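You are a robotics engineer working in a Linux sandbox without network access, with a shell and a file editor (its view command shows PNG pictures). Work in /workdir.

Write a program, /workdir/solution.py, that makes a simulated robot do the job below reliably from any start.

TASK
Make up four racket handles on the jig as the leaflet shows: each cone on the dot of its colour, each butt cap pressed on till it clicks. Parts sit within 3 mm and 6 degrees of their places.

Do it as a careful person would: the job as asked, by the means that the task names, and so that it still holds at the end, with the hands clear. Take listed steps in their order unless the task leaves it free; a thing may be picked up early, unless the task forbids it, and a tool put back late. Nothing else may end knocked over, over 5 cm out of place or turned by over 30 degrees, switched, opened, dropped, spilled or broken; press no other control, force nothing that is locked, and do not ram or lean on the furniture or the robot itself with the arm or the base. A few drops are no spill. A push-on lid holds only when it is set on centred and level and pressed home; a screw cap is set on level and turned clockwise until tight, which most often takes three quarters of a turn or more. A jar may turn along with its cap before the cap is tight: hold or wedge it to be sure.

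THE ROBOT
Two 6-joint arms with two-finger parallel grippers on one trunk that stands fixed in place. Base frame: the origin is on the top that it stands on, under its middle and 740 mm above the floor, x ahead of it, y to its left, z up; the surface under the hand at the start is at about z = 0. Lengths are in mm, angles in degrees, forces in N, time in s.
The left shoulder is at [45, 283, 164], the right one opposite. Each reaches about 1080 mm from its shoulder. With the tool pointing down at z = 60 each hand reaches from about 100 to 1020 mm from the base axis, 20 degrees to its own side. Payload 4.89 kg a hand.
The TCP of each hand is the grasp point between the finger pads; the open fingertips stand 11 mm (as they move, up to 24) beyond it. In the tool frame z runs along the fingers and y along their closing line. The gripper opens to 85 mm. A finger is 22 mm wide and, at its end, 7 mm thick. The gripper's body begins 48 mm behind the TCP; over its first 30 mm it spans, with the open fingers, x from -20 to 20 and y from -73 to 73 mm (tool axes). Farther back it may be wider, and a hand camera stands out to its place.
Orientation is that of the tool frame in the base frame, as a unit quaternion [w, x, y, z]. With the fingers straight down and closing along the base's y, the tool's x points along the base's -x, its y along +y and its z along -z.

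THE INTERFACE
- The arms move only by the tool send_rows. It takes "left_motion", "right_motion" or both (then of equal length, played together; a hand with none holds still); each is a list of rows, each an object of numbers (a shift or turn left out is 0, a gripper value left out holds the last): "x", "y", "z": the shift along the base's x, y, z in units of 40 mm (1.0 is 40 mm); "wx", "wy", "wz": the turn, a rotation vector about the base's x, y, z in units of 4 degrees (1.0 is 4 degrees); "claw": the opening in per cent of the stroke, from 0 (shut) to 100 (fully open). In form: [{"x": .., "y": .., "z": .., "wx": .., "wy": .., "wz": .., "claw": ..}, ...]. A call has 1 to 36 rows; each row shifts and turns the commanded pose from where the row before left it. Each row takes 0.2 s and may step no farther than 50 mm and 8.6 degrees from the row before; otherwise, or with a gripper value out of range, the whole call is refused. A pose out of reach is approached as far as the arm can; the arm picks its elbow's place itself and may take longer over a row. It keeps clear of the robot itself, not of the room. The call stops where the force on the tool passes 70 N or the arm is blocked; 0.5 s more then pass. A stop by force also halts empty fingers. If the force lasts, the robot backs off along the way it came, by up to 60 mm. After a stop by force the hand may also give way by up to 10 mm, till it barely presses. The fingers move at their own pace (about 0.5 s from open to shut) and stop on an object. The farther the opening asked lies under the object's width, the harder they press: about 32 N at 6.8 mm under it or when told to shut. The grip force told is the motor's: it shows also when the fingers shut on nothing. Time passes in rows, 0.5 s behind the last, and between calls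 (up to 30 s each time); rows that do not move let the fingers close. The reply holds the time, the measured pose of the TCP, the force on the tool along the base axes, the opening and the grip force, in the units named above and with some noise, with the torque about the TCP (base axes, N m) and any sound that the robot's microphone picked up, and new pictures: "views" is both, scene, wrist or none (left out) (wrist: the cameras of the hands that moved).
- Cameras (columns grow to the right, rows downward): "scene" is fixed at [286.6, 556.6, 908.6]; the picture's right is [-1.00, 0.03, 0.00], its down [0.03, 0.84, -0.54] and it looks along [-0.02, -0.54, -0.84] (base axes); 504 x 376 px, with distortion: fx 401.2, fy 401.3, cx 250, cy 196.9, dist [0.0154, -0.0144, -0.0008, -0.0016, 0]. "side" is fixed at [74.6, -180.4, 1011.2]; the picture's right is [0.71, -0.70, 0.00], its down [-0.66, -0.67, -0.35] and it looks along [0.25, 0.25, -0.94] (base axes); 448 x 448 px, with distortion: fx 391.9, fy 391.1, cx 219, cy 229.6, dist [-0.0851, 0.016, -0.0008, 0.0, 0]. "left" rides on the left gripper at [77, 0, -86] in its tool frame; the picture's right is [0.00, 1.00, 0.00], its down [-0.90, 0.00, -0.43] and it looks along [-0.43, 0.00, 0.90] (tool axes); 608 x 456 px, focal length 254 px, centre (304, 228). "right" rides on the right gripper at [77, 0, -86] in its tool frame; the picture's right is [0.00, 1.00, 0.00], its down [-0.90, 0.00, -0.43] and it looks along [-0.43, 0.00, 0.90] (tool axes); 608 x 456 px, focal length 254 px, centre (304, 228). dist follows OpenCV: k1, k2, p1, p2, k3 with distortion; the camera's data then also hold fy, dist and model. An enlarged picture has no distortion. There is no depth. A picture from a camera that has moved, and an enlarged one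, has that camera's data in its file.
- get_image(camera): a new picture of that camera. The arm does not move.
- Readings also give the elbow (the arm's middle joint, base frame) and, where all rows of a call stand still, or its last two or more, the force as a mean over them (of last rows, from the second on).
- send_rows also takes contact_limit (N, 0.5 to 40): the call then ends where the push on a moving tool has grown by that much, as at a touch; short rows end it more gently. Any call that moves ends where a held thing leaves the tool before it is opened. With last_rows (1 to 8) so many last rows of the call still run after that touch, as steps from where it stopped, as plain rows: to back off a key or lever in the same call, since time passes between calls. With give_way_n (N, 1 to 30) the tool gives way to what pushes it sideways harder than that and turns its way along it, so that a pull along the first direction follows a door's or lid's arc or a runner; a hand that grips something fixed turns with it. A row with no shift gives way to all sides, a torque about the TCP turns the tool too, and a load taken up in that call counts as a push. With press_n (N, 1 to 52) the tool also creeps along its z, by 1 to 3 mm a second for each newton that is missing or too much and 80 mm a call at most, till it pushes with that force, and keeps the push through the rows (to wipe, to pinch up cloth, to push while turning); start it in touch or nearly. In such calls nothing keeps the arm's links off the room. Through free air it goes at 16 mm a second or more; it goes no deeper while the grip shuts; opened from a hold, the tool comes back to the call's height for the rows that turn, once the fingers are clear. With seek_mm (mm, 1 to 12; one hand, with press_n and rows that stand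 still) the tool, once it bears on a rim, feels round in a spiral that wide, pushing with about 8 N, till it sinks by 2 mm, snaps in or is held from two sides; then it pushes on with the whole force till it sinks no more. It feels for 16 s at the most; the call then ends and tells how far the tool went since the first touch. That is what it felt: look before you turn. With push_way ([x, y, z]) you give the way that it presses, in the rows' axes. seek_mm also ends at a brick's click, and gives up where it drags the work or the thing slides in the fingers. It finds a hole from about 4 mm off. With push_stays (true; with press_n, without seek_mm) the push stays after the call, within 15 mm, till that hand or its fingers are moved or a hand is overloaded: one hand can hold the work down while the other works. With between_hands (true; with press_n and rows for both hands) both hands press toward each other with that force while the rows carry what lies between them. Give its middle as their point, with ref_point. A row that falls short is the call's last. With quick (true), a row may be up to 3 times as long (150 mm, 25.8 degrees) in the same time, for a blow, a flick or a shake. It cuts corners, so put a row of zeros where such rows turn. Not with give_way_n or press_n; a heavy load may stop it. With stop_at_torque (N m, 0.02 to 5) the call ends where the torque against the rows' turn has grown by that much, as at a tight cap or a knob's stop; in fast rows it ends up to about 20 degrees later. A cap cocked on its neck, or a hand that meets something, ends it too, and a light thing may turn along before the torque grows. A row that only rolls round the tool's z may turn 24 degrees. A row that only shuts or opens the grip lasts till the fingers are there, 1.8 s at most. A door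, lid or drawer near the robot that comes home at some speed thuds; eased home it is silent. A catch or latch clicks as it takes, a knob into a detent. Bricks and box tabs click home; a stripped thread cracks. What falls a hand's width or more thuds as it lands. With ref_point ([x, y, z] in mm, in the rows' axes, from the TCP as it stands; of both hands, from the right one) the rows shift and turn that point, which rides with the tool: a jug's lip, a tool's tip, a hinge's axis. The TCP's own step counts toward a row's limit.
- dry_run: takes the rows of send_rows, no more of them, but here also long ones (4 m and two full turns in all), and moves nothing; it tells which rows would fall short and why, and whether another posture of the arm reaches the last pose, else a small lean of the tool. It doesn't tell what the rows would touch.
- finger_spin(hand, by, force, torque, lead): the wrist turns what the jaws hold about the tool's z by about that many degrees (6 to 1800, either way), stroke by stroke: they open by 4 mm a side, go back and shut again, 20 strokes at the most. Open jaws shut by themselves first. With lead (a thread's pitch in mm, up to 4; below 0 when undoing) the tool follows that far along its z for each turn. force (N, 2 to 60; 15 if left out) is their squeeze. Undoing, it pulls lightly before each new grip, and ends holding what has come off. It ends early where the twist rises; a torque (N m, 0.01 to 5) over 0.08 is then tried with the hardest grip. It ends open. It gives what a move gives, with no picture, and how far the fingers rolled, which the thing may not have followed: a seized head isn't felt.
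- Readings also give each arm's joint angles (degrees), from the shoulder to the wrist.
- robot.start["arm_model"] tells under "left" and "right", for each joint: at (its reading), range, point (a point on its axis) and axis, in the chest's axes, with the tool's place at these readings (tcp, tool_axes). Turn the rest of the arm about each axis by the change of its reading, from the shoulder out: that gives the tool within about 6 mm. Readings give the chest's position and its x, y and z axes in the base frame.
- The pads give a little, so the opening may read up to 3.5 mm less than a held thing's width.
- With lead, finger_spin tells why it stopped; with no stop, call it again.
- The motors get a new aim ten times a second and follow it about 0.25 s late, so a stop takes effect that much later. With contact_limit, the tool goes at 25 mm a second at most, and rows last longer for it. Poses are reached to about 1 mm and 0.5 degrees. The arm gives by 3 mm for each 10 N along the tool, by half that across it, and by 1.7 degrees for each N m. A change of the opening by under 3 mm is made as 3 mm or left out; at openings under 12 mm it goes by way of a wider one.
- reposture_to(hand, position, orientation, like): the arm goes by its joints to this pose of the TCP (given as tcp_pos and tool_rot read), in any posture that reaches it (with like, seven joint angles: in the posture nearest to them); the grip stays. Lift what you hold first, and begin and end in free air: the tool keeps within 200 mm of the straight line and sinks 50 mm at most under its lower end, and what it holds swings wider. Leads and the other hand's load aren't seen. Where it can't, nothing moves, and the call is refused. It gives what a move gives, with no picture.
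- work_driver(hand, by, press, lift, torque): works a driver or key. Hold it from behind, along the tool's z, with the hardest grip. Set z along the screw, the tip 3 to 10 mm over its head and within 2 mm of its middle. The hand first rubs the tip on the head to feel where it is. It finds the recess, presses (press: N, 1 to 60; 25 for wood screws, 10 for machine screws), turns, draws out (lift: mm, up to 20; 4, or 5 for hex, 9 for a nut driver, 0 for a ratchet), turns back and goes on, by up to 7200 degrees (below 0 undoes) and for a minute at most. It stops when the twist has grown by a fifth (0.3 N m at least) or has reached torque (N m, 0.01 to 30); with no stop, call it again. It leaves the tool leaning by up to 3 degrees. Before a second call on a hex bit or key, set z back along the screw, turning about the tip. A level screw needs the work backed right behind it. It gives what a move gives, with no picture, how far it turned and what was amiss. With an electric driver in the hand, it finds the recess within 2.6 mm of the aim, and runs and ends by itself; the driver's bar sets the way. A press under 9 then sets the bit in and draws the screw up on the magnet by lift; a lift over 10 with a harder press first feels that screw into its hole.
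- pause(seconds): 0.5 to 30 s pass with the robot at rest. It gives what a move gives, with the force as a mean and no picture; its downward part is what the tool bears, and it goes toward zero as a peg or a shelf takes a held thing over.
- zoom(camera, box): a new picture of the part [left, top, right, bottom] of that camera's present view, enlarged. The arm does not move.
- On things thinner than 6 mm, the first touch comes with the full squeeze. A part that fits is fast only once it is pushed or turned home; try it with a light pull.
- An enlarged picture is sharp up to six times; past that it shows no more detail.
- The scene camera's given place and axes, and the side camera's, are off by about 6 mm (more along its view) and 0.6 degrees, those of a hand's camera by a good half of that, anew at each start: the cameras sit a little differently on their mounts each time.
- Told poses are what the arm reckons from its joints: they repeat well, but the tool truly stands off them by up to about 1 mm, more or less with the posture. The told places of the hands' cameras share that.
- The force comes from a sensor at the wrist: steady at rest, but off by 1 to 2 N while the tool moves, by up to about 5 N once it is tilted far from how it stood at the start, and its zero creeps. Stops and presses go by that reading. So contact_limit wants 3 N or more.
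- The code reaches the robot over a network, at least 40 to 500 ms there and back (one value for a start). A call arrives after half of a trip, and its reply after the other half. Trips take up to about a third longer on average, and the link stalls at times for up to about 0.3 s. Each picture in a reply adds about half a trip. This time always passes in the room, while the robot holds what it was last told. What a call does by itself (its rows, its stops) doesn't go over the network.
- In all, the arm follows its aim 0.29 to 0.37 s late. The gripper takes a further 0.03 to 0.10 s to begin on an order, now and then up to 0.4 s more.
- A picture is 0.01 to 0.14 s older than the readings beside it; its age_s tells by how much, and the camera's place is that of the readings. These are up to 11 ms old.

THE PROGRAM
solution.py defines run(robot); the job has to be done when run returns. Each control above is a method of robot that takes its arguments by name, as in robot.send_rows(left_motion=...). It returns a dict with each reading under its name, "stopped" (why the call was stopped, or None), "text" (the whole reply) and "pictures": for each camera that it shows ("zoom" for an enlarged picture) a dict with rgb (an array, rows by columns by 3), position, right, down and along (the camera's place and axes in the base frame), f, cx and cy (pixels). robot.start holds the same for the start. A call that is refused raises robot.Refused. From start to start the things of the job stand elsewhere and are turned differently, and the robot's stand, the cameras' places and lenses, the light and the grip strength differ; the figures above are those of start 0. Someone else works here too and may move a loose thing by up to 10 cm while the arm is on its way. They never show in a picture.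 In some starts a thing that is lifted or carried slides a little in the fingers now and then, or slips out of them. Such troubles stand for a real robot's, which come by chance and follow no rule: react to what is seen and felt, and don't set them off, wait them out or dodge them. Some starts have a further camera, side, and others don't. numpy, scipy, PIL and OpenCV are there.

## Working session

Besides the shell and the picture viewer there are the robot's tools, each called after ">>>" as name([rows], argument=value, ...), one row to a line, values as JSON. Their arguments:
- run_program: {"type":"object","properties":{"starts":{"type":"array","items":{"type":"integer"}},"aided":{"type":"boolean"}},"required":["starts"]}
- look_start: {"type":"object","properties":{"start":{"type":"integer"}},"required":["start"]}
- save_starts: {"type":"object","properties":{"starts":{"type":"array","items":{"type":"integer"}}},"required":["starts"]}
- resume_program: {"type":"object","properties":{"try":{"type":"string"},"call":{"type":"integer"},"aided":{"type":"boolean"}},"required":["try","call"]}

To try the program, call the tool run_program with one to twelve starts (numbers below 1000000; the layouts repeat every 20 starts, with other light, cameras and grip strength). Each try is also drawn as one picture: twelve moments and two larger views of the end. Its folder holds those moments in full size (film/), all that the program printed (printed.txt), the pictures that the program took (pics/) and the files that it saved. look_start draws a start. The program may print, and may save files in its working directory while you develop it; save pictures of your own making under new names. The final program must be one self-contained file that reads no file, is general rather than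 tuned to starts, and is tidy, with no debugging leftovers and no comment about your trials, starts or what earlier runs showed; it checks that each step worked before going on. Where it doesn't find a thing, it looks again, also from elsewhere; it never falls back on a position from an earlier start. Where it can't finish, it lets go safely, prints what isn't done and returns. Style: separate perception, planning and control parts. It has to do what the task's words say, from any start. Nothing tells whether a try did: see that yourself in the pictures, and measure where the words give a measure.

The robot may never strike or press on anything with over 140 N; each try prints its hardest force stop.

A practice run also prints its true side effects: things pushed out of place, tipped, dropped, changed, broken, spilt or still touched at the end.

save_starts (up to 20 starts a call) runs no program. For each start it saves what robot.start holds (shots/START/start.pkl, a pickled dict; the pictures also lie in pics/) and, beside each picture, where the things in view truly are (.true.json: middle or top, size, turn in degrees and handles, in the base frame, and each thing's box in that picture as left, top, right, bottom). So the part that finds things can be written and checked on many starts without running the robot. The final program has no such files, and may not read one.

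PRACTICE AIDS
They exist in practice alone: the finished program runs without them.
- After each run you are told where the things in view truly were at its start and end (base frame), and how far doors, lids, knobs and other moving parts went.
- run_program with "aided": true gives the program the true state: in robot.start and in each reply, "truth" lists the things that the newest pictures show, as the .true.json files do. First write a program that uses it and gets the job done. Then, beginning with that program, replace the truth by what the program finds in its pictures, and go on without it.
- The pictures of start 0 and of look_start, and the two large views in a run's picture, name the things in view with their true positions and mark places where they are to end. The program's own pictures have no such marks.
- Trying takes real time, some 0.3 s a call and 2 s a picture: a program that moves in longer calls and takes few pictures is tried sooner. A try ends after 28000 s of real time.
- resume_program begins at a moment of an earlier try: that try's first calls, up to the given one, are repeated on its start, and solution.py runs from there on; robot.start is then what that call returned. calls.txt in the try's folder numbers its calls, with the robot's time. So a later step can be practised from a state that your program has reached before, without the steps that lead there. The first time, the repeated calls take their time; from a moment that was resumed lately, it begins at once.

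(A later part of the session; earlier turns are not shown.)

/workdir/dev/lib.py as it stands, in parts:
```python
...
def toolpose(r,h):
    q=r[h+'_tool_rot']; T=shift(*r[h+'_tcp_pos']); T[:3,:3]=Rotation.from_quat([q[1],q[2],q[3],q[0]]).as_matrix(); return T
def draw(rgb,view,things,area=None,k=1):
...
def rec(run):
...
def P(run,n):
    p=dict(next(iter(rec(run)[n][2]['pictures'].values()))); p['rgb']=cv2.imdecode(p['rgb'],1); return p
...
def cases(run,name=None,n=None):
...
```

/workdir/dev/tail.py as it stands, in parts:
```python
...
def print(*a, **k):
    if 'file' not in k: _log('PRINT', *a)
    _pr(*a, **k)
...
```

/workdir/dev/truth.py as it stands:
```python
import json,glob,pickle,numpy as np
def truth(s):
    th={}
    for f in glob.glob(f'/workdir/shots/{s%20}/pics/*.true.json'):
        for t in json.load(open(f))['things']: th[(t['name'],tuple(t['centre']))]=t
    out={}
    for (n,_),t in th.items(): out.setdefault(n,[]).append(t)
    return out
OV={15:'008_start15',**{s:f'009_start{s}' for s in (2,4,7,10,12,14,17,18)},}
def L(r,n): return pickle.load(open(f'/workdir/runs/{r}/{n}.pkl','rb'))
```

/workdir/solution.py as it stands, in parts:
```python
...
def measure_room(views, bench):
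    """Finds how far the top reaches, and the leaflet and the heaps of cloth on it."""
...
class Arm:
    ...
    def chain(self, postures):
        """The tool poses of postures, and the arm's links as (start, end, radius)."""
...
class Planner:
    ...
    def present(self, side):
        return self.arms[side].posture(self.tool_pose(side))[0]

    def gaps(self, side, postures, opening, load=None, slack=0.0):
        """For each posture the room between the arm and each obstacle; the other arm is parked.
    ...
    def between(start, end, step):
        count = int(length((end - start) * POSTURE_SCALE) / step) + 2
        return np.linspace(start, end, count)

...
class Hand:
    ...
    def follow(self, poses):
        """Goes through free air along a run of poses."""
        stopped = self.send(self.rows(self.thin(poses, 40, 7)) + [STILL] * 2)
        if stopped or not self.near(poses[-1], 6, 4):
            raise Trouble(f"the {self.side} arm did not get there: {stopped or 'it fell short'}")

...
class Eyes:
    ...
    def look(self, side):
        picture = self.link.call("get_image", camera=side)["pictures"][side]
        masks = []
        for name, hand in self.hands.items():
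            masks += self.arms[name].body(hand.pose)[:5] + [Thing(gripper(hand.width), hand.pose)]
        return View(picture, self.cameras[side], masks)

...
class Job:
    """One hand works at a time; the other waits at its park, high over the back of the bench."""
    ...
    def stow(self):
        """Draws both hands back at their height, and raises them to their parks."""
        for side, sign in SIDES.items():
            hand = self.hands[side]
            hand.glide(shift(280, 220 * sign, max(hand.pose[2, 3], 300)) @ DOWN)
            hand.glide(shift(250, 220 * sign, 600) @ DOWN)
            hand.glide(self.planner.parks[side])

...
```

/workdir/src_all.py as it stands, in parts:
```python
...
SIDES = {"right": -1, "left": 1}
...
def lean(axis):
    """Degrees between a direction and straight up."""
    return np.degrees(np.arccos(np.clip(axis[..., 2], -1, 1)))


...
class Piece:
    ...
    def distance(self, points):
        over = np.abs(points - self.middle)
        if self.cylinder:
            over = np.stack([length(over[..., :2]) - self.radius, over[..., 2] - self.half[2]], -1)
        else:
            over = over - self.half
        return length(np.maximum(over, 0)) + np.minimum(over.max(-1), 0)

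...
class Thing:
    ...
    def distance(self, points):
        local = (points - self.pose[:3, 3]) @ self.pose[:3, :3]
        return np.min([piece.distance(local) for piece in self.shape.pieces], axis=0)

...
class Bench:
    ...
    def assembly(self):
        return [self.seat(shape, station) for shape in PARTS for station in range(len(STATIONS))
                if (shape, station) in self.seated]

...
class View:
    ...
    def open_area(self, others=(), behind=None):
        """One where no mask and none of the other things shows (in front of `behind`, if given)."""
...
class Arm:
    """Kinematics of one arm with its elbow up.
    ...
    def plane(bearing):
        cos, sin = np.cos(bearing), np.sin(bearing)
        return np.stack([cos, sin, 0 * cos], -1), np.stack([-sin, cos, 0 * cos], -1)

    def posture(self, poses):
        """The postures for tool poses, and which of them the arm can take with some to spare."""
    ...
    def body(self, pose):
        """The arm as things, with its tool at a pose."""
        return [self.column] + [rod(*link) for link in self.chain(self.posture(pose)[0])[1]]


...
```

```bash
cd /workdir && grep -n -E "TROUBLE|PRINT|NOROUTE|DRY|track|==" runs/013_start34/log.txt | head -80; cat > dev/r1.py <<'E'
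from lib import *
ims=[]
for n in (247,267):
    for name,k,(view,part,bench),truth in cases('013_start34','examine',n):
        area=view.open_area([o for o in bench.loose+bench.assembly() if o is not part],part)
        ims.append(draw(view.rgb,view,[part],area))
cv2.imwrite('/workdir/v/a.png',np.hstack(ims))
E
python dev/r1.py
```

```text
35:[ 56  133s] == cone 0
39:[ 72  169s]     track True jig [167.3  50.1  25.8] h71.2 t0.0 s0.93 ERR [  0.3   0.1 -35.2] yaw 0.2 tilt 0 moved [-0.6 -0.7  0. ]
45:[ 81  189s] == cone 1
54:[103  228s] == cone 2
56:[107  233s]     track True cone board [ 252.9 -194.5    4. ] h-0.4 t0.0 s0.88 ERR [  2.9   0.5 -13. ] yaw -0.4 tilt 0 moved [ 5.7 -0.1 -0. ]
57:[107  234s]     track False butt cap [ 352.3 -173.4   15.5] h33.4 t0.0 s0.91 ERR [ 0.3 -0.4 -0.5] yaw 2.4 tilt 0 moved [0. 0. 0.]
60:[119  256s]     track True jig [167.5  49.2  25.8] h71.1 t0.0 s0.99 ERR [  0.5  -0.8 -35.2] yaw 0.1 tilt 0 moved [ 0.7 -1.  -0. ]
66:[128  277s] == cone 3
70:[141  300s]     track True jig [166.6  50.2  25.8] h71.2 t0.0 s0.98 ERR [ -0.4   0.2 -35.2] yaw 0.2 tilt 0 moved [-0.9  0.5  0. ]
88:[162  340s] == handle 0
90:[166  349s]     track True handle [193.3 350.1  83. ] h-13.0 t1.8 s0.85 ERR [-0.7 -0.9 -0. ] yaw 11.0 tilt 0 moved [-2.9 -4.  -0. ]
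93:[177  367s]     track True jig [166.8  51.2  25.8] h71.7 t0.0 s0.99 ERR [ -0.2   1.2 -35.2] yaw 0.7 tilt 0 moved [-1.1  0.5  0. ]
99:[188  390s] == handle 1
108:[211  441s] == handle 2
110:[214  447s]     track True handle board [245.3 335.5   4. ] h20.2 t0.0 s0.91 ERR [  1.3   0.5 -18. ] yaw 0.2 tilt 0 moved [ 2.3  3.5 -0. ]
111:[214  447s]     track True handle [196.1 356.9  83. ] h-28.5 t2.4 s0.91 ERR [ 0.1 -0.1 -0. ] yaw -0.5 tilt 2 moved [ 3.5  5.2 -0. ]
119:[235  510s] == handle 3
121:[238  515s]     track True handle board [244.5 340.6   4. ] h17.1 t0.0 s1.00 ERR [  0.5   0.6 -18. ] yaw 0.1 tilt 0 moved [-0.7  5.1  0. ]
122:[238  515s]     track True handle [195.1 363.4  83. ] h-29.9 t0.1 s0.97 ERR [ 0.1  0.4 -0. ] yaw 2.1 tilt 0 moved [-1.   6.5 -0. ]
124:[239  522s]   NOROUTE right [194.9 363.  238.2]
125:[239  528s]   NOROUTE right [194.9 363.  238.2]
126:[239  534s]   NOROUTE right [194.9 363.  238.2]
127:[240  548s]   DRY left hand would fall short: row 3 (row 3: the arm would meet the robot's body; short by 15.0 mm and 0.0 degrees; no clear posture reaches the last pose from here; it does with the tool turned by [-3.0, 14.0, 3.0] degrees about the base axes)
128:[241  548s]   DRY left hand would fall short: row 2 (row 2: the arm would meet the robot's body; short by 6.0 mm and 0.0 degrees; no clear posture reaches the last pose from here; it does with the tool turned by [-3.0, 14.0, 4.0] degrees about the base axes)
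129:[242  549s]   DRY left hand would fall short: row 4 (row 4: the arm would meet the robot's body; short by 53.0 mm and 8.0 degrees; no clear posture reaches the last pose from here; it does with the tool turned by [8.0, 13.0, -3.0] degrees about the base axes)
132:[247  575s]    examine TROUBLE the handle is not where it was
133:[247  575s] PRINT Trouble: the handle is not where it was
143:[260  599s] == handle 3
145:[267  623s]    examine TROUBLE the handle is not where it was
146:[267  623s] PRINT Trouble: the handle is not where it was
156:[279  652s] == handle 3
157:[279  658s]   NOROUTE right [193.8 363.  238.2]
158:[279  663s]   NOROUTE right [193.8 363.  238.2]
159:[279  669s]   NOROUTE right [193.8 363.  238.2]
160:[280  686s]   DRY left hand would fall short: row 7 (row 7: the arm would meet the robot's body; short by 39.0 mm and 0.0 degrees; no clear posture reaches the last pose from here; it does with the tool turned by [8.0, 13.0, 0.0] degrees about the base axes)
161:[281  687s]   DRY left hand would fall short: row 7 (row 7: the arm would meet the robot's body; short by 32.0 mm and 0.0 degrees; no clear posture reaches the last pose from here; it does with the tool turned by [8.0, 12.0, 3.0] degrees about the base axes)
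162:[282  687s]   DRY left hand would fall short: row 7 (row 7: the arm would meet the robot's body; short by 52.0 mm and 0.0 degrees; no clear posture reaches the last pose from here; it does with the tool turned by [8.0, 12.0, -3.0] degrees about the base axes)
168:[302  729s]     track True jig [166.7  50.2  25.8] h71.2 t0.0 s1.00 ERR [ -0.3   0.2 -35.2] yaw 0.2 tilt 0 moved [-1.1 -0.6 -0. ]
182:[325  783s] == butt cap 0
186:[341  819s]     track True jig [166.6  51.1  25.8] h71.7 t0.0 s0.99 ERR [ -0.4   1.1 -35.2] yaw 0.7 tilt 0 moved [-1.1  0.3  0. ]
197:[364  891s] == butt cap 1
211:[401  992s] == butt cap 2
225:[439 1093s] == butt cap 3
239:[480 1202s] PRINT All four handles are made up.
```

View /workdir/v/a.png

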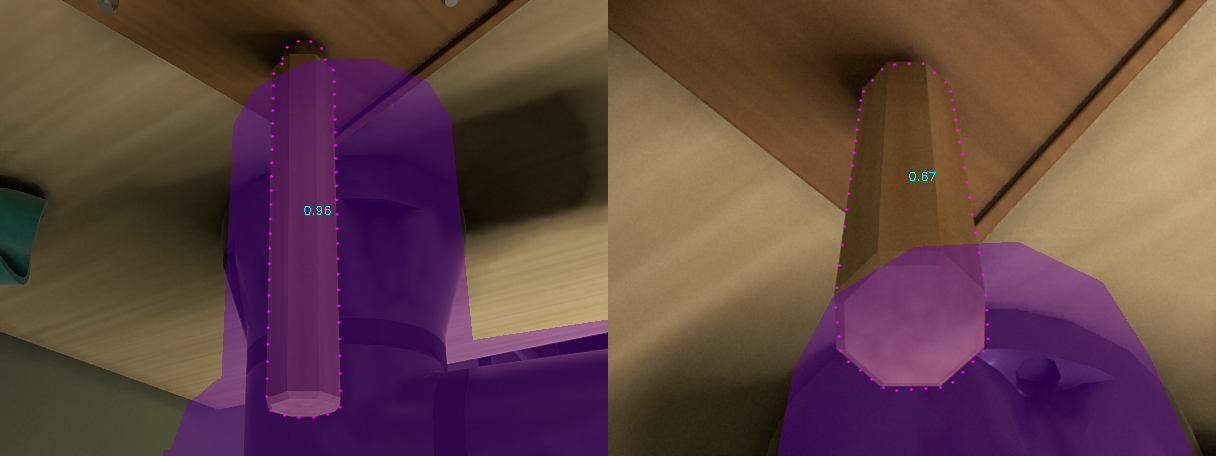

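```bash
cd /workdir && sed -n 86,126p runs/013_start34/log.txt | cut -c1-220; cat > dev/r2.py <<'E'
from lib import *
R=rec('013_start34')
st=R[0][2]
arms={s:Arm(st['arm_model'][s],np.array(st['chest position'])) for s in SIDES}
last=None
for n in range(160,240):
    c,a,r=R[n]
    if r.get('truth'):
        T=r['truth']['things'] if isinstance(r['truth'],dict) else r['truth']
        s=[(k['name'][:9],np.round(k['centre'],0).tolist(),k['yaw'],k['tilt']) for k in T if 'wooden' in k['name'] or 'handle board' in k['name'] or 'rack' in k['name']]
        if s!=last: print(n,'   TRUTH',s); last=s
    if c=='send_rows':
        h='left' if 'left_motion' in a else 'right'
        p=toolpose(r,h); post=arms[h].posture(p)[0]
        print(n,h,len(a[h+'_motion']),r[h+'_tcp_pos'],'F',r[h+'_ft_force'],'w',r[h+'_width'],'bear',np.degrees(post[0]).round(0),'lean',lean(-p[:3,2]).round(0))
E
python dev/r2.py
```

```text
[162  340s]       butt cap [ 152.3 -230.3   15.5] h2.1 t0.0 s0.98 ERR [ 0.3  0.7 -0.5] yaw 2.1 tilt 0
[162  340s]       butt cap [ 353.5 -173.2   15.5] h-3.8 t0.0 s0.94 ERR [ 1.5 -0.2 -0.5] yaw 10.2 tilt 0
[162  340s] == handle 0
[165  349s]   plan left c2.8 g0 open39 lean1 pick1.1 [221.9 285.9 148.2]
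[166  349s]     track True handle [193.3 350.1  83. ] h-13.0 t1.8 s0.85 ERR [-0.7 -0.9 -0. ] yaw 11.0 tilt 0 moved [-2.9 -4.  -0. ]
[167  350s]   examine handle [219.4 284.   83. ] h-23.6 t0.0 s0.94 ERR [-0.6  0.  -0. ] yaw 0.4 tilt 0
[169  351s]   plan left c1.7 g0 open39 lean0 pick1.1 [219.4 284.  148.2]
[177  367s]     track True jig [166.8  51.2  25.8] h71.7 t0.0 s0.99 ERR [ -0.2   1.2 -35.2] yaw 0.7 tilt 0 moved [-1.1  0.5  0. ]
[178  367s]   held handle [134.  -48.1 222.7] h-18.5 t0.3 s0.99 ERR [-0.   0.9 -0.3] yaw 0.5 tilt 0 moved [0.5 0.5 0.9] [-0.2  0.3  0.1]
[181  372s]   lower from [134.1 -49.  129.2] t0.3
[184  385s]      left {'contact_limit': 8} [135.0, -50.0, 205.0] F [0.0, 0.2, 1.3] w 24.0 stopped in row 9 (left hand): the force on the tool changed by as much []
[184  385s]   lower True [133.9 -49.1  63.9] F [0.0, 0.2, 1.3]
[188  390s]   seated handle [133.8 -49.3 138.7] h71.5 t0.1 s1.00 ERR [ 0.8  0.7 -0.3] yaw 0.5 tilt 0 off [-0.1 -0.5 -0.3]
[188  390s] == handle 1
[190  393s]   plan left c2.6 g0 open39 lean1 pick1.1 [294.  312.9 148.2]
[192  395s]   examine handle [293.6 313.1  83. ] h20.9 t0.0 s0.90 ERR [-0.4  1.1  0. ] yaw -0.1 tilt 0
[194  396s]   plan left c1.6 g0 open39 lean0 pick1.1 [293.6 313.1 148.2]
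[202  416s]   held handle [156.3  18.2 224.5] h-63.3 t0.5 s0.97 ERR [ 0.3  0.2 -0.5] yaw -0.3 tilt 0 moved [-0.4  0.3 -0.4] [-0.2  0.4 -0. ]
[204  420s]   lower from [155.9  18.1 128.7] t0.4
[207  434s]      left {'contact_limit': 8} [155.3, 16.7, 203.0] F [0.5, 0.1, 1.8] w 24.0 stopped in row 10 (left hand): the force on the tool changed by as muc []
[207  434s]   lower True [156.1  17.4  63.2] F [0.5, 0.1, 1.8]
[211  441s]   seated handle [155.7  17.3 138.7] h72.1 t0.1 s1.00 ERR [-0.3  0.3 -0.3] yaw 0.1 tilt 0 off [-0.3 -0.3 -0.3]
[211  441s] == handle 2
[213  445s]   plan left c4.1 g0.5 open39 lean0 pick1.9 [269.8 374.5 158.2]
[214  447s]     track True handle board [245.3 335.5   4. ] h20.2 t0.0 s0.91 ERR [  1.3   0.5 -18. ] yaw 0.2 tilt 0 moved [ 2.3  3.5 -0. ]
[214  447s]     track True handle [196.1 356.9  83. ] h-28.5 t2.4 s0.91 ERR [ 0.1 -0.1 -0. ] yaw -0.5 tilt 2 moved [ 3.5  5.2 -0. ]
[215  448s]   examine handle [269.5 382.7  83. ] h20.3 t0.0 s0.96 ERR [-0.5  0.7  0. ] yaw 0.3 tilt 0
[217  451s]   plan left c2.0 g0 open39 lean0 pick1.3 [269.5 382.7 148.2]
[225  475s]   held handle [179.5  85.  224.9] h-153.4 t0.8 s0.95 ERR [ 0.5  1.  -0.1] yaw 0.6 tilt 1 moved [ 1.5 -0.8 -0.6] [-0.5  0.4  0.2]
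[228  480s]   lower from [177.5  84.5 128.6] t0.3
[231  503s]      left {'contact_limit': 8} [175.8, 82.5, 203.5] F [3.2, -1.1, 1.9] w 24.0 stopped in row 10 (left hand): the force on the tool changed by as muc []
[231  503s]   lower True [178.   83.7  63.9] F [3.2, -1.1, 1.9]
[235  510s]   seated handle [178.4  83.6 138.7] h71.5 t0.1 s0.98 ERR [ 0.4  0.6 -0.3] yaw 0.5 tilt 0 off [ 0.5 -0.2 -0.3]
[235  510s] == handle 3
[237  514s]   plan left c3.9 g0 open39 lean14 pick2.0 [198.8 356.6 147.9]
[238  515s]     track True handle board [244.5 340.6   4. ] h17.1 t0.0 s1.00 ERR [  0.5   0.6 -18. ] yaw 0.1 tilt 0 moved [-0.7  5.1  0. ]
[238  515s]     track True handle [195.1 363.4  83. ] h-29.9 t0.1 s0.97 ERR [ 0.1  0.4 -0. ] yaw 2.1 tilt 0 moved [-1.   6.5 -0. ]
[239  516s]   examine handle [194.9 363.   83. ] h-32.0 t0.0 s0.96 ERR [-0.1  0.  -0. ] yaw 0.0 tilt 0
[239  522s]   NOROUTE right [194.9 363.  238.2]
[239  528s]   NOROUTE right [194.9 363.  238.2]
[239  534s]   NOROUTE right [194.9 363.  238.2]
160    TRUTH [('wooden ha', [194.0, 351.0, 83.0], 111.0, 0), ('wooden ha', [220.0, 284.0, 83.0], 111.0, 0), ('wooden ha', [268.0, 380.0, 83.0], 111.0, 0), ('wooden ha', [294.0, 313.0, 83.0], 111.0, 0)]
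164 left 2 [126.8, 187.4, 680.0] F [0.8, -0.8, -0.2] w 39.1 bear -40.0 lean 0.0
165    TRUTH [('wooden ha', [194.0, 351.0, 83.0], 111.0, 0), ('wooden ha', [220.0, 284.0, 83.0], 111.0, 0), ('wooden ha', [268.0, 380.0, 83.0], 111.0, 0), ('wooden ha', [294.0, 313.0, 83.0], 111.0, 0), ('handle bo', [244.0, 332.0, 22.0], -69.0, 0)]
165 left 15 [221.1, 284.7, 238.3] F [0.1, -0.2, 0.4] w 39.1 bear -1.0 lean 1.0
169 left 4 [219.8, 283.9, 238.2] F [0.5, -0.3, 0.1] w 39.1 bear -1.0 lean 0.0
170 left 3 [219.7, 283.9, 238.2] F [0.2, -0.4, 0.2] w 39.1 bear -1.0 lean 0.0
171 left 3 [218.6, 284.3, 238.3] F [0.3, -0.4, 0.2] w 39.1 bear -1.0 lean 0.0
172 left 20 [218.8, 284.4, 149.1] F [0.5, -0.4, 0.6] w 39.1 bear -1.0 lean 0.0
173    TRUTH [('wooden ha', [193.0, 351.0, 83.0], 111.0, 0), ('wooden ha', [219.0, 284.0, 83.0], 111.0, 0), ('wooden ha', [268.0, 380.0, 83.0], 111.0, 0), ('wooden ha', [294.0, 313.0, 83.0], 111.0, 0), ('handle bo', [244.0, 332.0, 22.0], -69.0, 0)]
173 left 3 [218.8, 284.4, 149.2] F [0.2, -0.6, 0.6] w 24.0 bear -1.0 lean 0.0
174    TRUTH [('wooden ha', [193.0, 351.0, 83.0], 111.0, 0), ('wooden ha', [218.0, 284.0, 143.0], 111.0, 0), ('wooden ha', [268.0, 380.0, 83.0], 111.0, 0), ('wooden ha', [294.0, 312.0, 83.0], 111.0, 0), ('handle bo', [244.0, 332.0, 22.0], -69.0, 0)]
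174 left 14 [218.1, 284.1, 208.9] F [0.4, -0.1, -0.5] w 24.0 bear -1.0 lean 0.0
176    TRUTH [('wooden ha', [193.0, 351.0, 83.0], 111.0, 0), ('wooden ha', [134.0, -49.0, 223.0], 26.0, 0), ('wooden ha', [268.0, 380.0, 83.0], 111.0, 0), ('wooden ha', [294.0, 312.0, 83.0], 111.0, 0)]
176 left 15 [134.7, -48.8, 288.8] F [0.3, 0.0, -0.2] w 24.0 bear -64.0 lean 0.0
179    TRUTH [('wooden ha', [193.0, 351.0, 83.0], 111.0, 0), ('wooden ha', [134.0, -49.0, 204.0], 26.0, 0), ('wooden ha', [268.0, 380.0, 83.0], 111.0, 0), ('wooden ha', [294.0, 312.0, 83.0], 111.0, 0)]
179 left 3 [134.7, -48.7, 270.2] F [0.2, 0.1, 0.4] w 24.0 bear -64.0 lean 0.0
180    TRUTH [('wooden ha', [193.0, 351.0, 83.0], 111.0, 0), ('wooden ha', [134.0, -50.0, 204.0], 26.0, 0), ('wooden ha', [268.0, 380.0, 83.0], 111.0, 0), ('wooden ha', [294.0, 312.0, 83.0], 111.0, 0)]
180 left 3 [134.3, -49.7, 270.3] F [0.0, -0.3, 0.1] w 24.0 bear -65.0 lean 0.0
181    TRUTH [('wooden ha', [193.0, 351.0, 83.0], 111.0, 0), ('wooden ha', [135.0, -50.0, 204.0], 26.0, 0), ('wooden ha', [268.0, 380.0, 83.0], 111.0, 0), ('wooden ha', [294.0, 312.0, 83.0], 111.0, 0)]
181 left 3 [135.2, -49.9, 270.3] F [0.2, -0.2, -0.3] w 24.0 bear -64.0 lean 0.0
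182    TRUTH [('wooden ha', [193.0, 351.0, 83.0], 111.0, 0), ('wooden ha', [134.0, -50.0, 191.0], 26.0, 0), ('wooden ha', [268.0, 380.0, 83.0], 111.0, 0), ('wooden ha', [294.0, 312.0, 83.0], 111.0, 0)]
182 left 16 [135.2, -49.9, 256.7] F [-0.4, -0.1, 0.2] w 24.0 bear -64.0 lean 0.0
183    TRUTH [('wooden ha', [193.0, 351.0, 83.0], 111.0, 0), ('wooden ha', [134.0, -50.0, 143.0], 26.0, 0), ('wooden ha', [268.0, 380.0, 83.0], 111.0, 0), ('wooden ha', [294.0, 312.0, 83.0], 111.0, 0)]
183 left 11 [135.1, -49.9, 209.0] F [-0.2, -0.1, 0.7] w 24.0 bear -64.0 lean 0.0
184    TRUTH [('wooden ha', [193.0, 351.0, 83.0], 111.0, 0), ('wooden ha', [134.0, -50.0, 139.0], 26.0, 0), ('wooden ha', [268.0, 380.0, 83.0], 111.0, 0), ('wooden ha', [294.0, 312.0, 83.0], 111.0, 0)]
184 left 12 [135.0, -50.0, 205.0] F [0.0, 0.2, 1.3] w 24.0 bear -64.0 lean 0.0
185    TRUTH [('wooden ha', [193.0, 351.0, 83.0], 111.0, 0), ('wooden ha', [133.0, -50.0, 139.0], 26.0, 0), ('wooden ha', [268.0, 380.0, 83.0], 111.0, 0), ('wooden ha', [294.0, 312.0, 83.0], 111.0, 0)]
185 left 2 [135.9, -50.0, 204.8] F [0.4, -0.2, 0.6] w 38.9 bear -64.0 lean 0.0
186 left 19 [135.5, -50.0, 294.2] F [0.1, 0.0, -0.5] w 38.9 bear -64.0 lean 0.0
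190    TRUTH [('wooden ha', [193.0, 351.0, 83.0], 111.0, 0), ('wooden ha', [133.0, -50.0, 139.0], 26.0, 0), ('wooden ha', [268.0, 380.0, 83.0], 111.0, 0), ('wooden ha', [294.0, 312.0, 83.0], 111.0, 0), ('handle bo', [244.0, 332.0, 22.0], -69.0, 0)]
190 left 13 [292.9, 311.5, 238.9] F [0.2, -0.8, 0.5] w 38.9 bear 6.0 lean 1.0
194 left 4 [293.9, 314.0, 237.8] F [0.1, -0.5, 0.4] w 38.9 bear 7.0 lean 0.0
195 left 3 [293.6, 313.1, 238.7] F [0.6, -0.2, 0.2] w 38.9 bear 7.0 lean 0.0
196 left 20 [293.4, 312.8, 147.2] F [0.0, -0.5, 0.5] w 38.9 bear 7.0 lean 0.0
197    TRUTH [('wooden ha', [193.0, 351.0, 83.0], 111.0, 0), ('wooden ha', [133.0, -50.0, 139.0], 26.0, 0), ('wooden ha', [268.0, 380.0, 83.0], 111.0, 0), ('wooden ha', [294.0, 313.0, 83.0], 111.0, 0), ('handle bo', [243.0, 332.0, 22.0], -69.0, 0)]
197 left 3 [293.4, 312.7, 147.4] F [-0.1, -0.4, 1.1] w 24.0 bear 7.0 lean 0.0
198    TRUTH [('wooden ha', [193.0, 351.0, 83.0], 111.0, 0), ('wooden ha', [133.0, -50.0, 139.0], 26.0, 0), ('wooden ha', [268.0, 380.0, 83.0], 111.0, 0), ('wooden ha', [293.0, 313.0, 143.0], 111.0, 0), ('handle bo', [243.0, 332.0, 22.0], -69.0, 0)]
198 left 14 [292.8, 312.4, 207.0] F [0.2, -0.1, -0.3] w 24.0 bear 7.0 lean 0.0
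200    TRUTH [('wooden ha', [193.0, 351.0, 83.0], 111.0, 0), ('wooden ha', [133.0, -50.0, 139.0], 26.0, 0), ('wooden ha', [268.0, 380.0, 83.0], 111.0, 0), ('wooden ha', [156.0, 18.0, 225.0], 27.0, 0), ('handle bo', [243.0, 332.0, 22.0], -69.0, 0)]
200 left 15 [156.1, 17.9, 289.3] F [0.4, 0.2, -0.2] w 24.0 bear -58.0 lean 0.0
203    TRUTH [('wooden ha', [193.0, 351.0, 83.0], 111.0, 0), ('wooden ha', [133.0, -50.0, 139.0], 26.0, 0), ('wooden ha', [268.0, 380.0, 83.0], 111.0, 0), ('wooden ha', [156.0, 18.0, 205.0], 27.0, 0), ('handle bo', [243.0, 332.0, 22.0], -69.0, 0)]
203 left 3 [156.2, 18.2, 268.8] F [0.2, -0.2, 0.2] w 24.0 bear -58.0 lean 0.0
204    TRUTH [('wooden ha', [193.0, 351.0, 83.0], 111.0, 0), ('wooden ha', [133.0, -50.0, 139.0], 26.0, 0), ('wooden ha', [268.0, 380.0, 83.0], 111.0, 0), ('wooden ha', [155.0, 17.0, 204.0], 27.0, 0), ('handle bo', [243.0, 332.0, 22.0], -69.0, 0)]
204 left 3 [155.1, 17.4, 268.5] F [-0.2, -0.1, 0.1] w 24.0 bear -58.0 lean 0.0
205    TRUTH [('wooden ha', [193.0, 351.0, 83.0], 111.0, 0), ('wooden ha', [133.0, -50.0, 139.0], 26.0, 0), ('wooden ha', [268.0, 380.0, 83.0], 111.0, 0), ('wooden ha', [155.0, 17.0, 191.0], 27.0, 0), ('handle bo', [243.0, 332.0, 22.0], -69.0, 0)]
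205 left 15 [155.0, 16.9, 255.0] F [0.3, -0.2, 0.8] w 24.0 bear -58.0 lean 0.0
206    TRUTH [('wooden ha', [193.0, 351.0, 83.0], 111.0, 0), ('wooden ha', [133.0, -50.0, 139.0], 26.0, 0), ('wooden ha', [268.0, 380.0, 83.0], 111.0, 0), ('wooden ha', [155.0, 17.0, 144.0], 27.0, 0), ('handle bo', [243.0, 332.0, 22.0], -69.0, 0)]
206 left 11 [154.8, 16.8, 207.9] F [0.3, -0.7, 0.7] w 24.0 bear -58.0 lean 0.0
207    TRUTH [('wooden ha', [193.0, 351.0, 83.0], 111.0, 0), ('wooden ha', [133.0, -50.0, 139.0], 26.0, 0), ('wooden ha', [268.0, 380.0, 83.0], 111.0, 0), ('wooden ha', [155.0, 16.0, 139.0], 27.0, 0), ('handle bo', [243.0, 332.0, 22.0], -69.0, 0)]
207 left 13 [155.3, 16.7, 203.0] F [0.5, 0.1, 1.8] w 24.0 bear -58.0 lean 0.0
208    TRUTH [('wooden ha', [193.0, 351.0, 83.0], 111.0, 0), ('wooden ha', [133.0, -50.0, 139.0], 26.0, 0), ('wooden ha', [268.0, 380.0, 83.0], 111.0, 0), ('wooden ha', [156.0, 17.0, 139.0], 27.0, 0), ('handle bo', [243.0, 332.0, 22.0], -69.0, 0)]
208 left 2 [155.3, 16.7, 203.0] F [0.7, 0.2, 0.9] w 38.9 bear -58.0 lean 0.0
209 left 19 [154.7, 17.0, 293.3] F [0.5, 0.2, 0.1] w 38.9 bear -58.0 lean 0.0
213    TRUTH [('wooden ha', [196.0, 357.0, 83.0], 107.0, 3), ('wooden ha', [133.0, -50.0, 139.0], 26.0, 0), ('wooden ha', [270.0, 382.0, 83.0], 110.0, 0), ('wooden ha', [156.0, 17.0, 139.0], 27.0, 0), ('handle bo', [244.0, 335.0, 22.0], -70.0, 0)]
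213 left 13 [269.8, 374.0, 247.8] F [0.4, -0.6, 0.4] w 38.9 bear 27.0 lean 0.0
214    TRUTH [('wooden ha', [196.0, 357.0, 83.0], 107.0, 2), ('wooden ha', [133.0, -50.0, 139.0], 26.0, 0), ('wooden ha', [270.0, 382.0, 83.0], 110.0, 0), ('wooden ha', [156.0, 17.0, 139.0], 27.0, 0), ('handle bo', [244.0, 335.0, 22.0], -70.0, 0)]
217    TRUTH [('wooden ha', [199.0, 362.0, 83.0], 105.0, 3), ('wooden ha', [133.0, -50.0, 139.0], 26.0, 0), ('wooden ha', [273.0, 385.0, 83.0], 108.0, 0), ('wooden ha', [156.0, 17.0, 139.0], 27.0, 0), ('handle bo', [246.0, 338.0, 22.0], -72.0, 0)]
217 left 3 [269.2, 382.9, 238.8] F [0.3, -0.4, 0.7] w 38.9 bear 29.0 lean 0.0
218    TRUTH [('wooden ha', [199.0, 363.0, 83.0], 104.0, 3), ('wooden ha', [133.0, -50.0, 139.0], 26.0, 0), ('wooden ha', [273.0, 385.0, 83.0], 108.0, 0), ('wooden ha', [156.0, 17.0, 139.0], 27.0, 0), ('handle bo', [246.0, 339.0, 22.0], -72.0, 0)]
218 left 3 [269.3, 382.8, 237.9] F [0.2, -0.4, 0.6] w 38.9 bear 29.0 lean 0.0
219 left 19 [270.3, 382.7, 147.6] F [0.4, -0.1, 0.5] w 38.9 bear 29.0 lean 0.0
220    TRUTH [('wooden ha', [198.0, 363.0, 83.0], 104.0, 3), ('wooden ha', [133.0, -50.0, 139.0], 26.0, 0), ('wooden ha', [271.0, 385.0, 83.0], 109.0, 1), ('wooden ha', [156.0, 17.0, 139.0], 27.0, 0), ('handle bo', [245.0, 339.0, 22.0], -72.0, 0)]
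220 left 3 [270.6, 382.8, 147.8] F [1.8, 0.1, 0.7] w 24.0 bear 29.0 lean 0.0
221    TRUTH [('wooden ha', [198.0, 364.0, 83.0], 103.0, 3), ('wooden ha', [133.0, -50.0, 139.0], 26.0, 0), ('wooden ha', [270.0, 384.0, 143.0], 109.0, 1), ('wooden ha', [156.0, 17.0, 139.0], 27.0, 0), ('handle bo', [244.0, 340.0, 22.0], -73.0, 0)]
221 left 14 [270.0, 382.7, 207.3] F [0.2, -0.2, -0.4] w 24.0 bear 29.0 lean 0.0
223    TRUTH [('wooden ha', [195.0, 363.0, 83.0], 103.0, 0), ('wooden ha', [133.0, -50.0, 139.0], 26.0, 0), ('wooden ha', [179.0, 84.0, 225.0], 26.0, 1), ('wooden ha', [156.0, 17.0, 139.0], 27.0, 0), ('handle bo', [244.0, 340.0, 22.0], -73.0, 0)]
223 left 15 [177.5, 83.9, 289.5] F [0.8, 0.2, -0.2] w 24.0 bear -49.0 lean 0.0
226    TRUTH [('wooden ha', [195.0, 363.0, 83.0], 103.0, 0), ('wooden ha', [133.0, -50.0, 139.0], 26.0, 0), ('wooden ha', [178.0, 83.0, 204.0], 26.0, 0), ('wooden ha', [156.0, 17.0, 139.0], 27.0, 0), ('handle bo', [244.0, 340.0, 22.0], -73.0, 0)]
226 left 3 [176.7, 82.9, 268.5] F [0.4, -0.2, 0.6] w 24.0 bear -49.0 lean 0.0
227    TRUTH [('wooden ha', [195.0, 363.0, 83.0], 103.0, 0), ('wooden ha', [133.0, -50.0, 139.0], 26.0, 0), ('wooden ha', [178.0, 84.0, 204.0], 26.0, 0), ('wooden ha', [156.0, 17.0, 139.0], 27.0, 0), ('handle bo', [244.0, 340.0, 22.0], -73.0, 0)]
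227 left 3 [176.7, 82.9, 268.5] F [0.2, -0.4, 0.5] w 24.0 bear -49.0 lean 0.0
228    TRUTH [('wooden ha', [195.0, 363.0, 83.0], 103.0, 0), ('wooden ha', [133.0, -50.0, 139.0], 26.0, 0), ('wooden ha', [177.0, 84.0, 204.0], 26.0, 0), ('wooden ha', [156.0, 17.0, 139.0], 27.0, 0), ('handle bo', [244.0, 340.0, 22.0], -73.0, 0)]
228 left 3 [175.5, 83.3, 268.2] F [0.2, -0.5, 0.7] w 24.0 bear -49.0 lean 0.0
229    TRUTH [('wooden ha', [195.0, 363.0, 83.0], 103.0, 0), ('wooden ha', [133.0, -50.0, 139.0], 26.0, 0), ('wooden ha', [177.0, 84.0, 190.0], 26.0, 0), ('wooden ha', [156.0, 17.0, 139.0], 27.0, 0), ('handle bo', [244.0, 340.0, 22.0], -73.0, 0)]
229 left 15 [175.8, 83.1, 254.7] F [2.2, -0.9, 0.9] w 24.0 bear -49.0 lean 0.0
230    TRUTH [('wooden ha', [195.0, 363.0, 83.0], 103.0, 0), ('wooden ha', [133.0, -50.0, 139.0], 26.0, 0), ('wooden ha', [177.0, 83.0, 143.0], 26.0, 1), ('wooden ha', [156.0, 17.0, 139.0], 27.0, 0), ('handle bo', [244.0, 340.0, 22.0], -73.0, 0)]
230 left 11 [175.8, 82.8, 207.8] F [3.4, -1.7, 1.1] w 24.0 bear -49.0 lean 0.0
231    TRUTH [('wooden ha', [195.0, 363.0, 83.0], 103.0, 0), ('wooden ha', [133.0, -50.0, 139.0], 26.0, 0), ('wooden ha', [177.0, 83.0, 139.0], 26.0, 1), ('wooden ha', [156.0, 17.0, 139.0], 27.0, 0), ('handle bo', [244.0, 340.0, 22.0], -73.0, 0)]
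231 left 13 [175.8, 82.5, 203.5] F [3.2, -1.1, 1.9] w 24.0 bear -49.0 lean 0.0
232    TRUTH [('wooden ha', [195.0, 363.0, 83.0], 103.0, 0), ('wooden ha', [133.0, -50.0, 139.0], 26.0, 0), ('wooden ha', [178.0, 83.0, 139.0], 26.0, 0), ('wooden ha', [156.0, 17.0, 139.0], 27.0, 0), ('handle bo', [244.0, 340.0, 22.0], -73.0, 0)]
232 left 2 [174.8, 82.8, 202.9] F [0.5, -0.4, 0.7] w 38.9 bear -49.0 lean 1.0
233 left 19 [174.5, 83.0, 293.1] F [0.5, -0.2, 0.1] w 38.9 bear -49.0 lean 1.0
237 left 14 [209.0, 336.4, 235.2] F [0.7, -0.8, 0.7] w 38.9 bear -1.0 lean 14.0
```

```bash
cd /workdir && cat > dev/r3.py <<'E'
from lib import *
R=rec('013_start34')
st=R[0][2]
arms={s:Arm(st['arm_model'][s],np.array(st['chest position'])) for s in SIDES}
print(st['arm_model']['left']); A=arms['left']; print(A.shoulder,A.offset,A.upper,A.fore)
for n,h in ((196,(193,351)),(213,(196,357)),(217,(199,362)),(219,(198,363)),(221,(198,364)),(237,(195,363))):
    r=R[n][2]; p=toolpose(r,'left'); post=A.posture(p)[0]
    ah,ac=A.plane(post[0]); d=np.array([*h,158])-A.shoulder
    print(n,r['left_joint angles'],np.degrees(post).round(1),r['left_elbow'],'ahead',d@ah,'across',d@ac)
    print('   ',[round(float(t.distance(np.array([*h,158.]))),1) for t in A.body(p)])
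print([k for k in R[214][2]['truth']] if not isinstance(R[214][2]['truth'],dict) else R[214][2]['truth'])
cv2.imwrite('/workdir/v/a.png',P('013_start34',214)['rgb'][...,::-1])
E
python dev/r3.py | cut -c1-900; ls runs/013_start34/film
```

```text
{'at': [9.34, 1.31, 0.01, 102.99, 104.24, 89.99, 9.41], 'range': [[-170.0, 170.0], [-95.0, 112.0], [0.0, 0.0], [2.0, 164.0], [-66.0, 273.0], [-170.0, 170.0], [-175.0, 175.0]], 'point': [[60.0, 420.0, 0.0], [37.6, 283.8, 0.0], [37.6, 283.8, 0.0], [68.4, 411.5, 424.9], [443.3, 349.9, 328.1], [422.7, 224.6, 328.1], [521.2, 208.3, 228.0]], 'axis': [[0.0, 0.0, -1.0], [0.1622, 0.9868, 0.0], [0.0, 0.0, 0.0], [0.1622, 0.9868, 0.0], [-0.1622, -0.9868, 0.0], [0.9868, -0.1622, -0.001], [0.001, 0.0, 1.0]], 'slides': [False, False, False, False, False, False, False], 'tcp': [521.1, 208.3, 85.9], 'tool_axes': [[-1.0, -0.0013, 0.001], [-0.0013, 1.0, 0.0], [-0.001, 0.0, -1.0]]}
[ 60.  420.  164.1] -134.08269975669998 425.0279065476534 392.08108873905763
196 [-6.6, -37.0, 0.0, 143.9, 107.0, 90.1, 14.1] [  6.7 127.1 144.    0.1   0.1 -14.1] [-193.0, 382.8, 503.0] ahead 124.0913670300376 across -83.9722134316852
    [79.4, 53.8, 54.1, 445.3, 184.6, 179.4, 184.7, 81.3]
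213 [-26.5, -49.2, 0.0, 132.1, 83.0, 89.8, -94.3] [ 26.5 139.3 132.2   0.1  -0.2  94.4] [-225.0, 269.9, 442.1] ahead 93.49844397831711 across -117.14538391944214
    [79.5, 23.3, 16.9, 434.7, 300.5, 281.0, 280.4, 158.2]
217 [-28.8, -49.5, 0.0, 133.4, 83.7, 90.2, -98.2] [ 28.9 139.5 133.5  -0.3   0.1  98.4] [-220.0, 258.0, 439.8] ahead 93.61474748120739 across -117.98847000461431
    [80.2, 23.4, 17.2, 435.0, 293.2, 272.8, 271.9, 149.3]
219 [-29.1, -49.6, 0.0, 146.9, 97.4, 89.8, -99.1] [ 29.1 139.6 146.9   0.1  -0.2  99.2] [-218.9, 255.9, 440.1] ahead 92.79864078246322 across -116.96756930417659
    [78.9, 22.6, 16.6, 434.4, 201.9, 181.4, 180.4, 61.8]
221 [-29.1, -50.3, 0.0, 138.3, 88.0, 89.8, -99.1] [ 29.2 140.3 138.3   0.1  -0.2  99.2] [-222.0, 254.9, 436.2] ahead 93.18251771598503 across -116.1766688802452
    [78.5, 23.0, 17.6, 435.3, 262.1, 240.8, 240.1, 118.2]
237 [1.3, -47.4, 0.0, 133.1, 79.1, 102.8, -71.7] [ -1.2 137.3 133.1  -6.6  12.8  71.7] [-252.9, 420.2, 452.1] ahead 136.19233824428767 across -54.08925035118847
    [76.1, 65.9, 76.9, 468.2, 280.2, 276.5, 272.7, 148.2]
[{'name': 'handle jig', 'centre': [167.0, 50.0, 61.0], 'size': [290.0, 70.0, 121.0], 'yaw': -109.0, 'tilt': 0, 'foot_top_z': [0.0, 121.0]}, {'name': 'handle cone', 'centre': [200.0, 149.0, 51.0], 'size': [26.0, 26.0, 49.0], 'yaw': 65.0, 'tilt': 0, 'foot_top_z': [26.0, 75.0]}, {'name': 'wooden handle', 'centre': [196.0, 357.0, 83.0], 'size': [24.0, 24.0, 150.0], 'yaw': 107.0, 'tilt': 2, 'foot_top_z': [8.0, 159.0]}, {'name': 'handle cone', 'centre': [179.0, 83.0, 51.0], 'size': [26.0, 26.0, 49.0], 'yaw': -94.0, 'tilt': 0, 'foot_top_z': [26.0, 75.0]}, {'name': 'wooden handle', 'centre': [133.0, -50.0, 139.0], 'size': [24.0, 24.0, 150.0], 'yaw': 26.0, 'tilt': 0, 'foot_top_z': [64.0, 214.0]}, {'name':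 'handle cone', 'centre': [156.0, 17.0, 51.0], 'size': [26.0, 26.0, 49.0], 'yaw': 91.0, 'tilt': 0, 'foot_top_z': [26.0, 75.0]}, {'name': 'wooden handle', 'centre': [270.0, 382.0, 83.0], 'size': [
00_0s.png
01_43s.png
02_80s.png
03_114s.png
04_147s.png
05_209s.png
06_263s.png
07_370s.png
08_464s.png
09_595s.png
10_815s.png
11_879s.png
```

View /workdir/v/a.png

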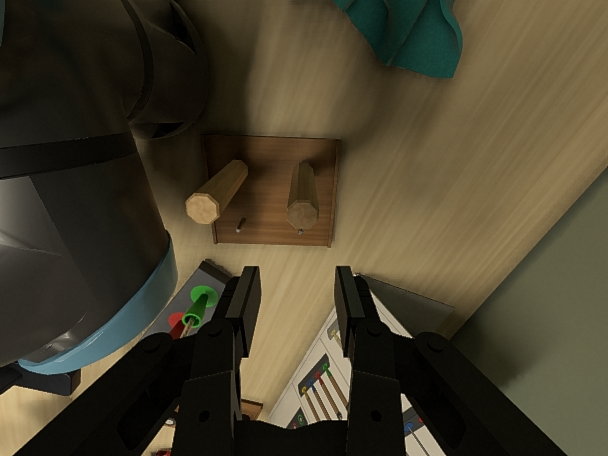

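```bash
cd /workdir && cat dev/truth.py; cat dev/p3.py; python - <<'E'
import json,glob,numpy as np
for s in range(20):
    T={}
    for f in glob.glob(f'/workdir/shots/{s}/pics/*.true.json'):
        d=json.load(open(f)); d=d['things'] if isinstance(d,dict) else d
        for k in d: T[(k['name'],tuple(k['centre']))]=k
    out=[]
    for (n,c),k in T.items():
        if n=='wooden handle':
            for b in ((60,420),(60,-420)):
                r=np.hypot(c[0]-b[0],c[1]-b[1])
                if r<260: out.append(f"h r{r:.0f} a{np.degrees(np.arctan2(c[1]-b[1],c[0]-b[0])):.0f}")
        if n=='handle jig':
            for x in (-105,105):
                p=np.array(c[:2])+x*np.array([np.cos(np.radians(k['yaw'])),np.sin(np.radians(k['yaw']))])
                for b in ((60,420),(60,-420)):
                    r=np.hypot(p[0]-b[0],p[1]-b[1])
                    if r<280: out.append(f"PIN r{r:.0f} a{np.degrees(np.arctan2(p[1]-b[1],p[0]-b[0])):.0f}")
    print(s,out)
E
```

```text
import json,glob,pickle,numpy as np
def truth(s):
    th={}
    for f in glob.glob(f'/workdir/shots/{s%20}/pics/*.true.json'):
        for t in json.load(open(f))['things']: th[(t['name'],tuple(t['centre']))]=t
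    out={}
    for (n,_),t in th.items(): out.setdefault(n,[]).append(t)
    return out
OV={15:'008_start15',**{s:f'009_start{s}' for s in (2,4,7,10,12,14,17,18)},}
def L(r,n): return pickle.load(open(f'/workdir/runs/{r}/{n}.pkl','rb'))
from lib import *
st=pickle.load(open('shots/15/start.pkl','rb'))
arms={h:Arm(st['arm_model'][h],np.array(st['chest position'])) for h in SIDES}
def do(s):
    r=OV[s]; wholes=[];tiles=[];pics=[]
    rd=L(r,'o_left')['r']; masks=[t for h in SIDES for t in arms[h].body(toolpose(rd,h))[:5]+[Thing(gripper(85),toolpose(rd,h))]]
    for h in SIDES:
        c=Camera(); p=L(r,'o_'+h)['pic']; w=View(p,c,masks); wholes.append(w); w.rgb=p['rgb']
        for i in range(3):
            p=L(r,f'o_{h}{i}')['pic']; v=View(p,c,masks,w); v.rgb=p['rgb']; tiles.append(v)
    b=Bench(); t0=time.time(); measure_room(wholes,b); survey(tiles,b); t=truth(s)
    print('==',s,round(time.time()-t0,1),b.low,b.high,b.dots,[(c.shape.name,c.pose[:2,3]) for c in b.clutter],'leaf',t['handle leaflet'][0]['centre'][0]-96,t['handle leaflet'][0]['centre'][1])
    names={'cone':'handle cone','handle':'wooden handle','butt cap':'butt cap','jig':'handle jig'}
    out=[]
    for th in [b.jig]+b.boards+b.loose:
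        c=t.get(names.get(th.shape.name,th.shape.name))
        if not c: out.append(f'{th.label} {th.score:.2f} ?'); continue
        k=min(c,key=lambda k:length(th.centre[:2]-k['centre'][:2])); e=length(th.centre[:2]-k['centre'][:2])
        out.append(f"{th.label.replace('butt ','').replace(' cone','')} {th.score:.2f} e{e:.0f}"+(f' h{heading(th.pose):.0f}' if th.shape is TRAY else '')+(f" T{th.tilt:.0f}/{k['tilt']}" if th.tilt>8 or k['tilt'] else ''))
    print('  ',len(b.loose),'; '.join(out))
    return b,wholes,tiles
if __name__=='__main__':
    ims=[]
    for s in [int(a) for a in sys.argv[1:]] or OV:
        b,w,t=do(s); ims.append(np.hstack([draw(v.rgb,v,[b.jig]+b.boards+b.loose,v.open_area(b.clutter)) for v in (w[0],t[1],t[4])]))
    cv2.imwrite('v/a.png',np.vstack(ims[:3]))
0 ['h r233 a-10', 'h r255 a-26']
1 ['PIN r260 a-67', 'h r151 a-22', 'h r202 a-39', 'h r220 a-9', 'h r258 a-24']
2 ['PIN r277 a-43', 'PIN r230 a-91', 'h r180 a3', 'h r190 a-19']
3 ['PIN r238 a-45', 'h r180 a3', 'h r190 a-19']
4 ['PIN r215 a-62', 'h r145 a3', 'h r157 a-24', 'h r225 a2', 'h r232 a-17']
5 ['h r180 a3', 'h r190 a-19']
6 []
7 ['h r170 a-32', 'h r213 a-50', 'h r243 a-23']
8 ['PIN r242 a-52', 'h r180 a3', 'h r190 a-19']
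9 ['h r163 a-15', 'h r192 a-37', 'h r243 a-11']
10 []
11 ['PIN r278 a-81', 'h r184 a-13', 'h r209 a-33']
12 ['PIN r252 a-94', 'h r193 a-26', 'h r233 a-42']
13 ['PIN r261 a-89', 'h r235 a-10', 'h r259 a-26']
14 ['h r151 a-27', 'h r210 a-40', 'h r212 a-11', 'h r257 a-25']
15 []
16 ['PIN r236 a-47']
17 ['PIN r205 a-43', 'h r190 a19', 'h r180 a-3']
18 ['h r190 a-47', 'h r248 a-58', 'h r252 a-34']
19 ['h r203 a-44', 'h r259 a-55']
```

```bash
cd /workdir && cat > dev/probe_tail.py <<'E'

def run(robot):
    job = Job(robot); job.stow()
    wholes = [job.eyes.look(s) for s in ('right', 'left')]
    measure_room(wholes, job.bench); job.bench.clutter = []
    hand, arm = job.hands['left'], job.planner.arms['left']
    def handles():
        t = job.link.readings['truth']; t = t['things'] if isinstance(t, dict) else t
        return np.array([[*k['centre'][:2], k['tilt']] for k in t if k['name'] == 'wooden handle'], float)
    def posture(b, rise):
        rise = np.radians(rise)
        fore = np.arcsin(np.clip((330 + 242 - 164 - 425 * np.sin(rise)) / 392, -1, 1))
        return np.array([np.radians(b), rise, rise - fore, 0, 0, 0])
    def go(p, step=4):
        hand.follow(arm.chain(job.planner.between(job.planner.present('left'), p, step))[0])
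    for rise in (150, 138, 125, 112):
        try:
            go(posture(-12, rise))
            h0 = handles(); b = -12
            while b < 62:
                ah, ac = arm.plane(np.radians(b)); d = np.c_[h0[:, :2], 0 * h0[:, 0]] - arm.shoulder * (1, 1, 0)
                near = np.hypot(np.maximum(np.abs(d @ ah) - 90, 0), np.maximum(-(d @ ac) - 235, 0)).min() - 13
                b += max(1, int(near / 4))
                if job.planner.gaps('left', posture(b, rise)[None], 85)[0, :5].min() < 20:
                    print('rise', rise, 'wall at', b); break
                go(posture(b, rise)); h = handles()
                if h.shape != h0.shape or np.abs(h - h0).max() >= 1:
                    p = np.degrees(job.planner.present('left')); ah, ac = arm.plane(np.radians(p[0]))
                    i = np.abs(h - h0).max(1).argmax()
                    print('rise', round(p[1]), 'bear', round(p[0], 1), 'handle', h0[i], '->', h[i], 'ahead', round(d[i] @ ah), 'inward', round(-d[i] @ ac), 'F', job.link.readings['left_ft_force']); break
            else: print('rise', rise, 'free to', b, h0.tolist())
            go(posture(-12, rise))
        except Trouble as e: print('rise', rise, 'trouble', e)
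E
cat src/*.py dev/probe_tail.py > solution.py
```

```text
(no output)
```

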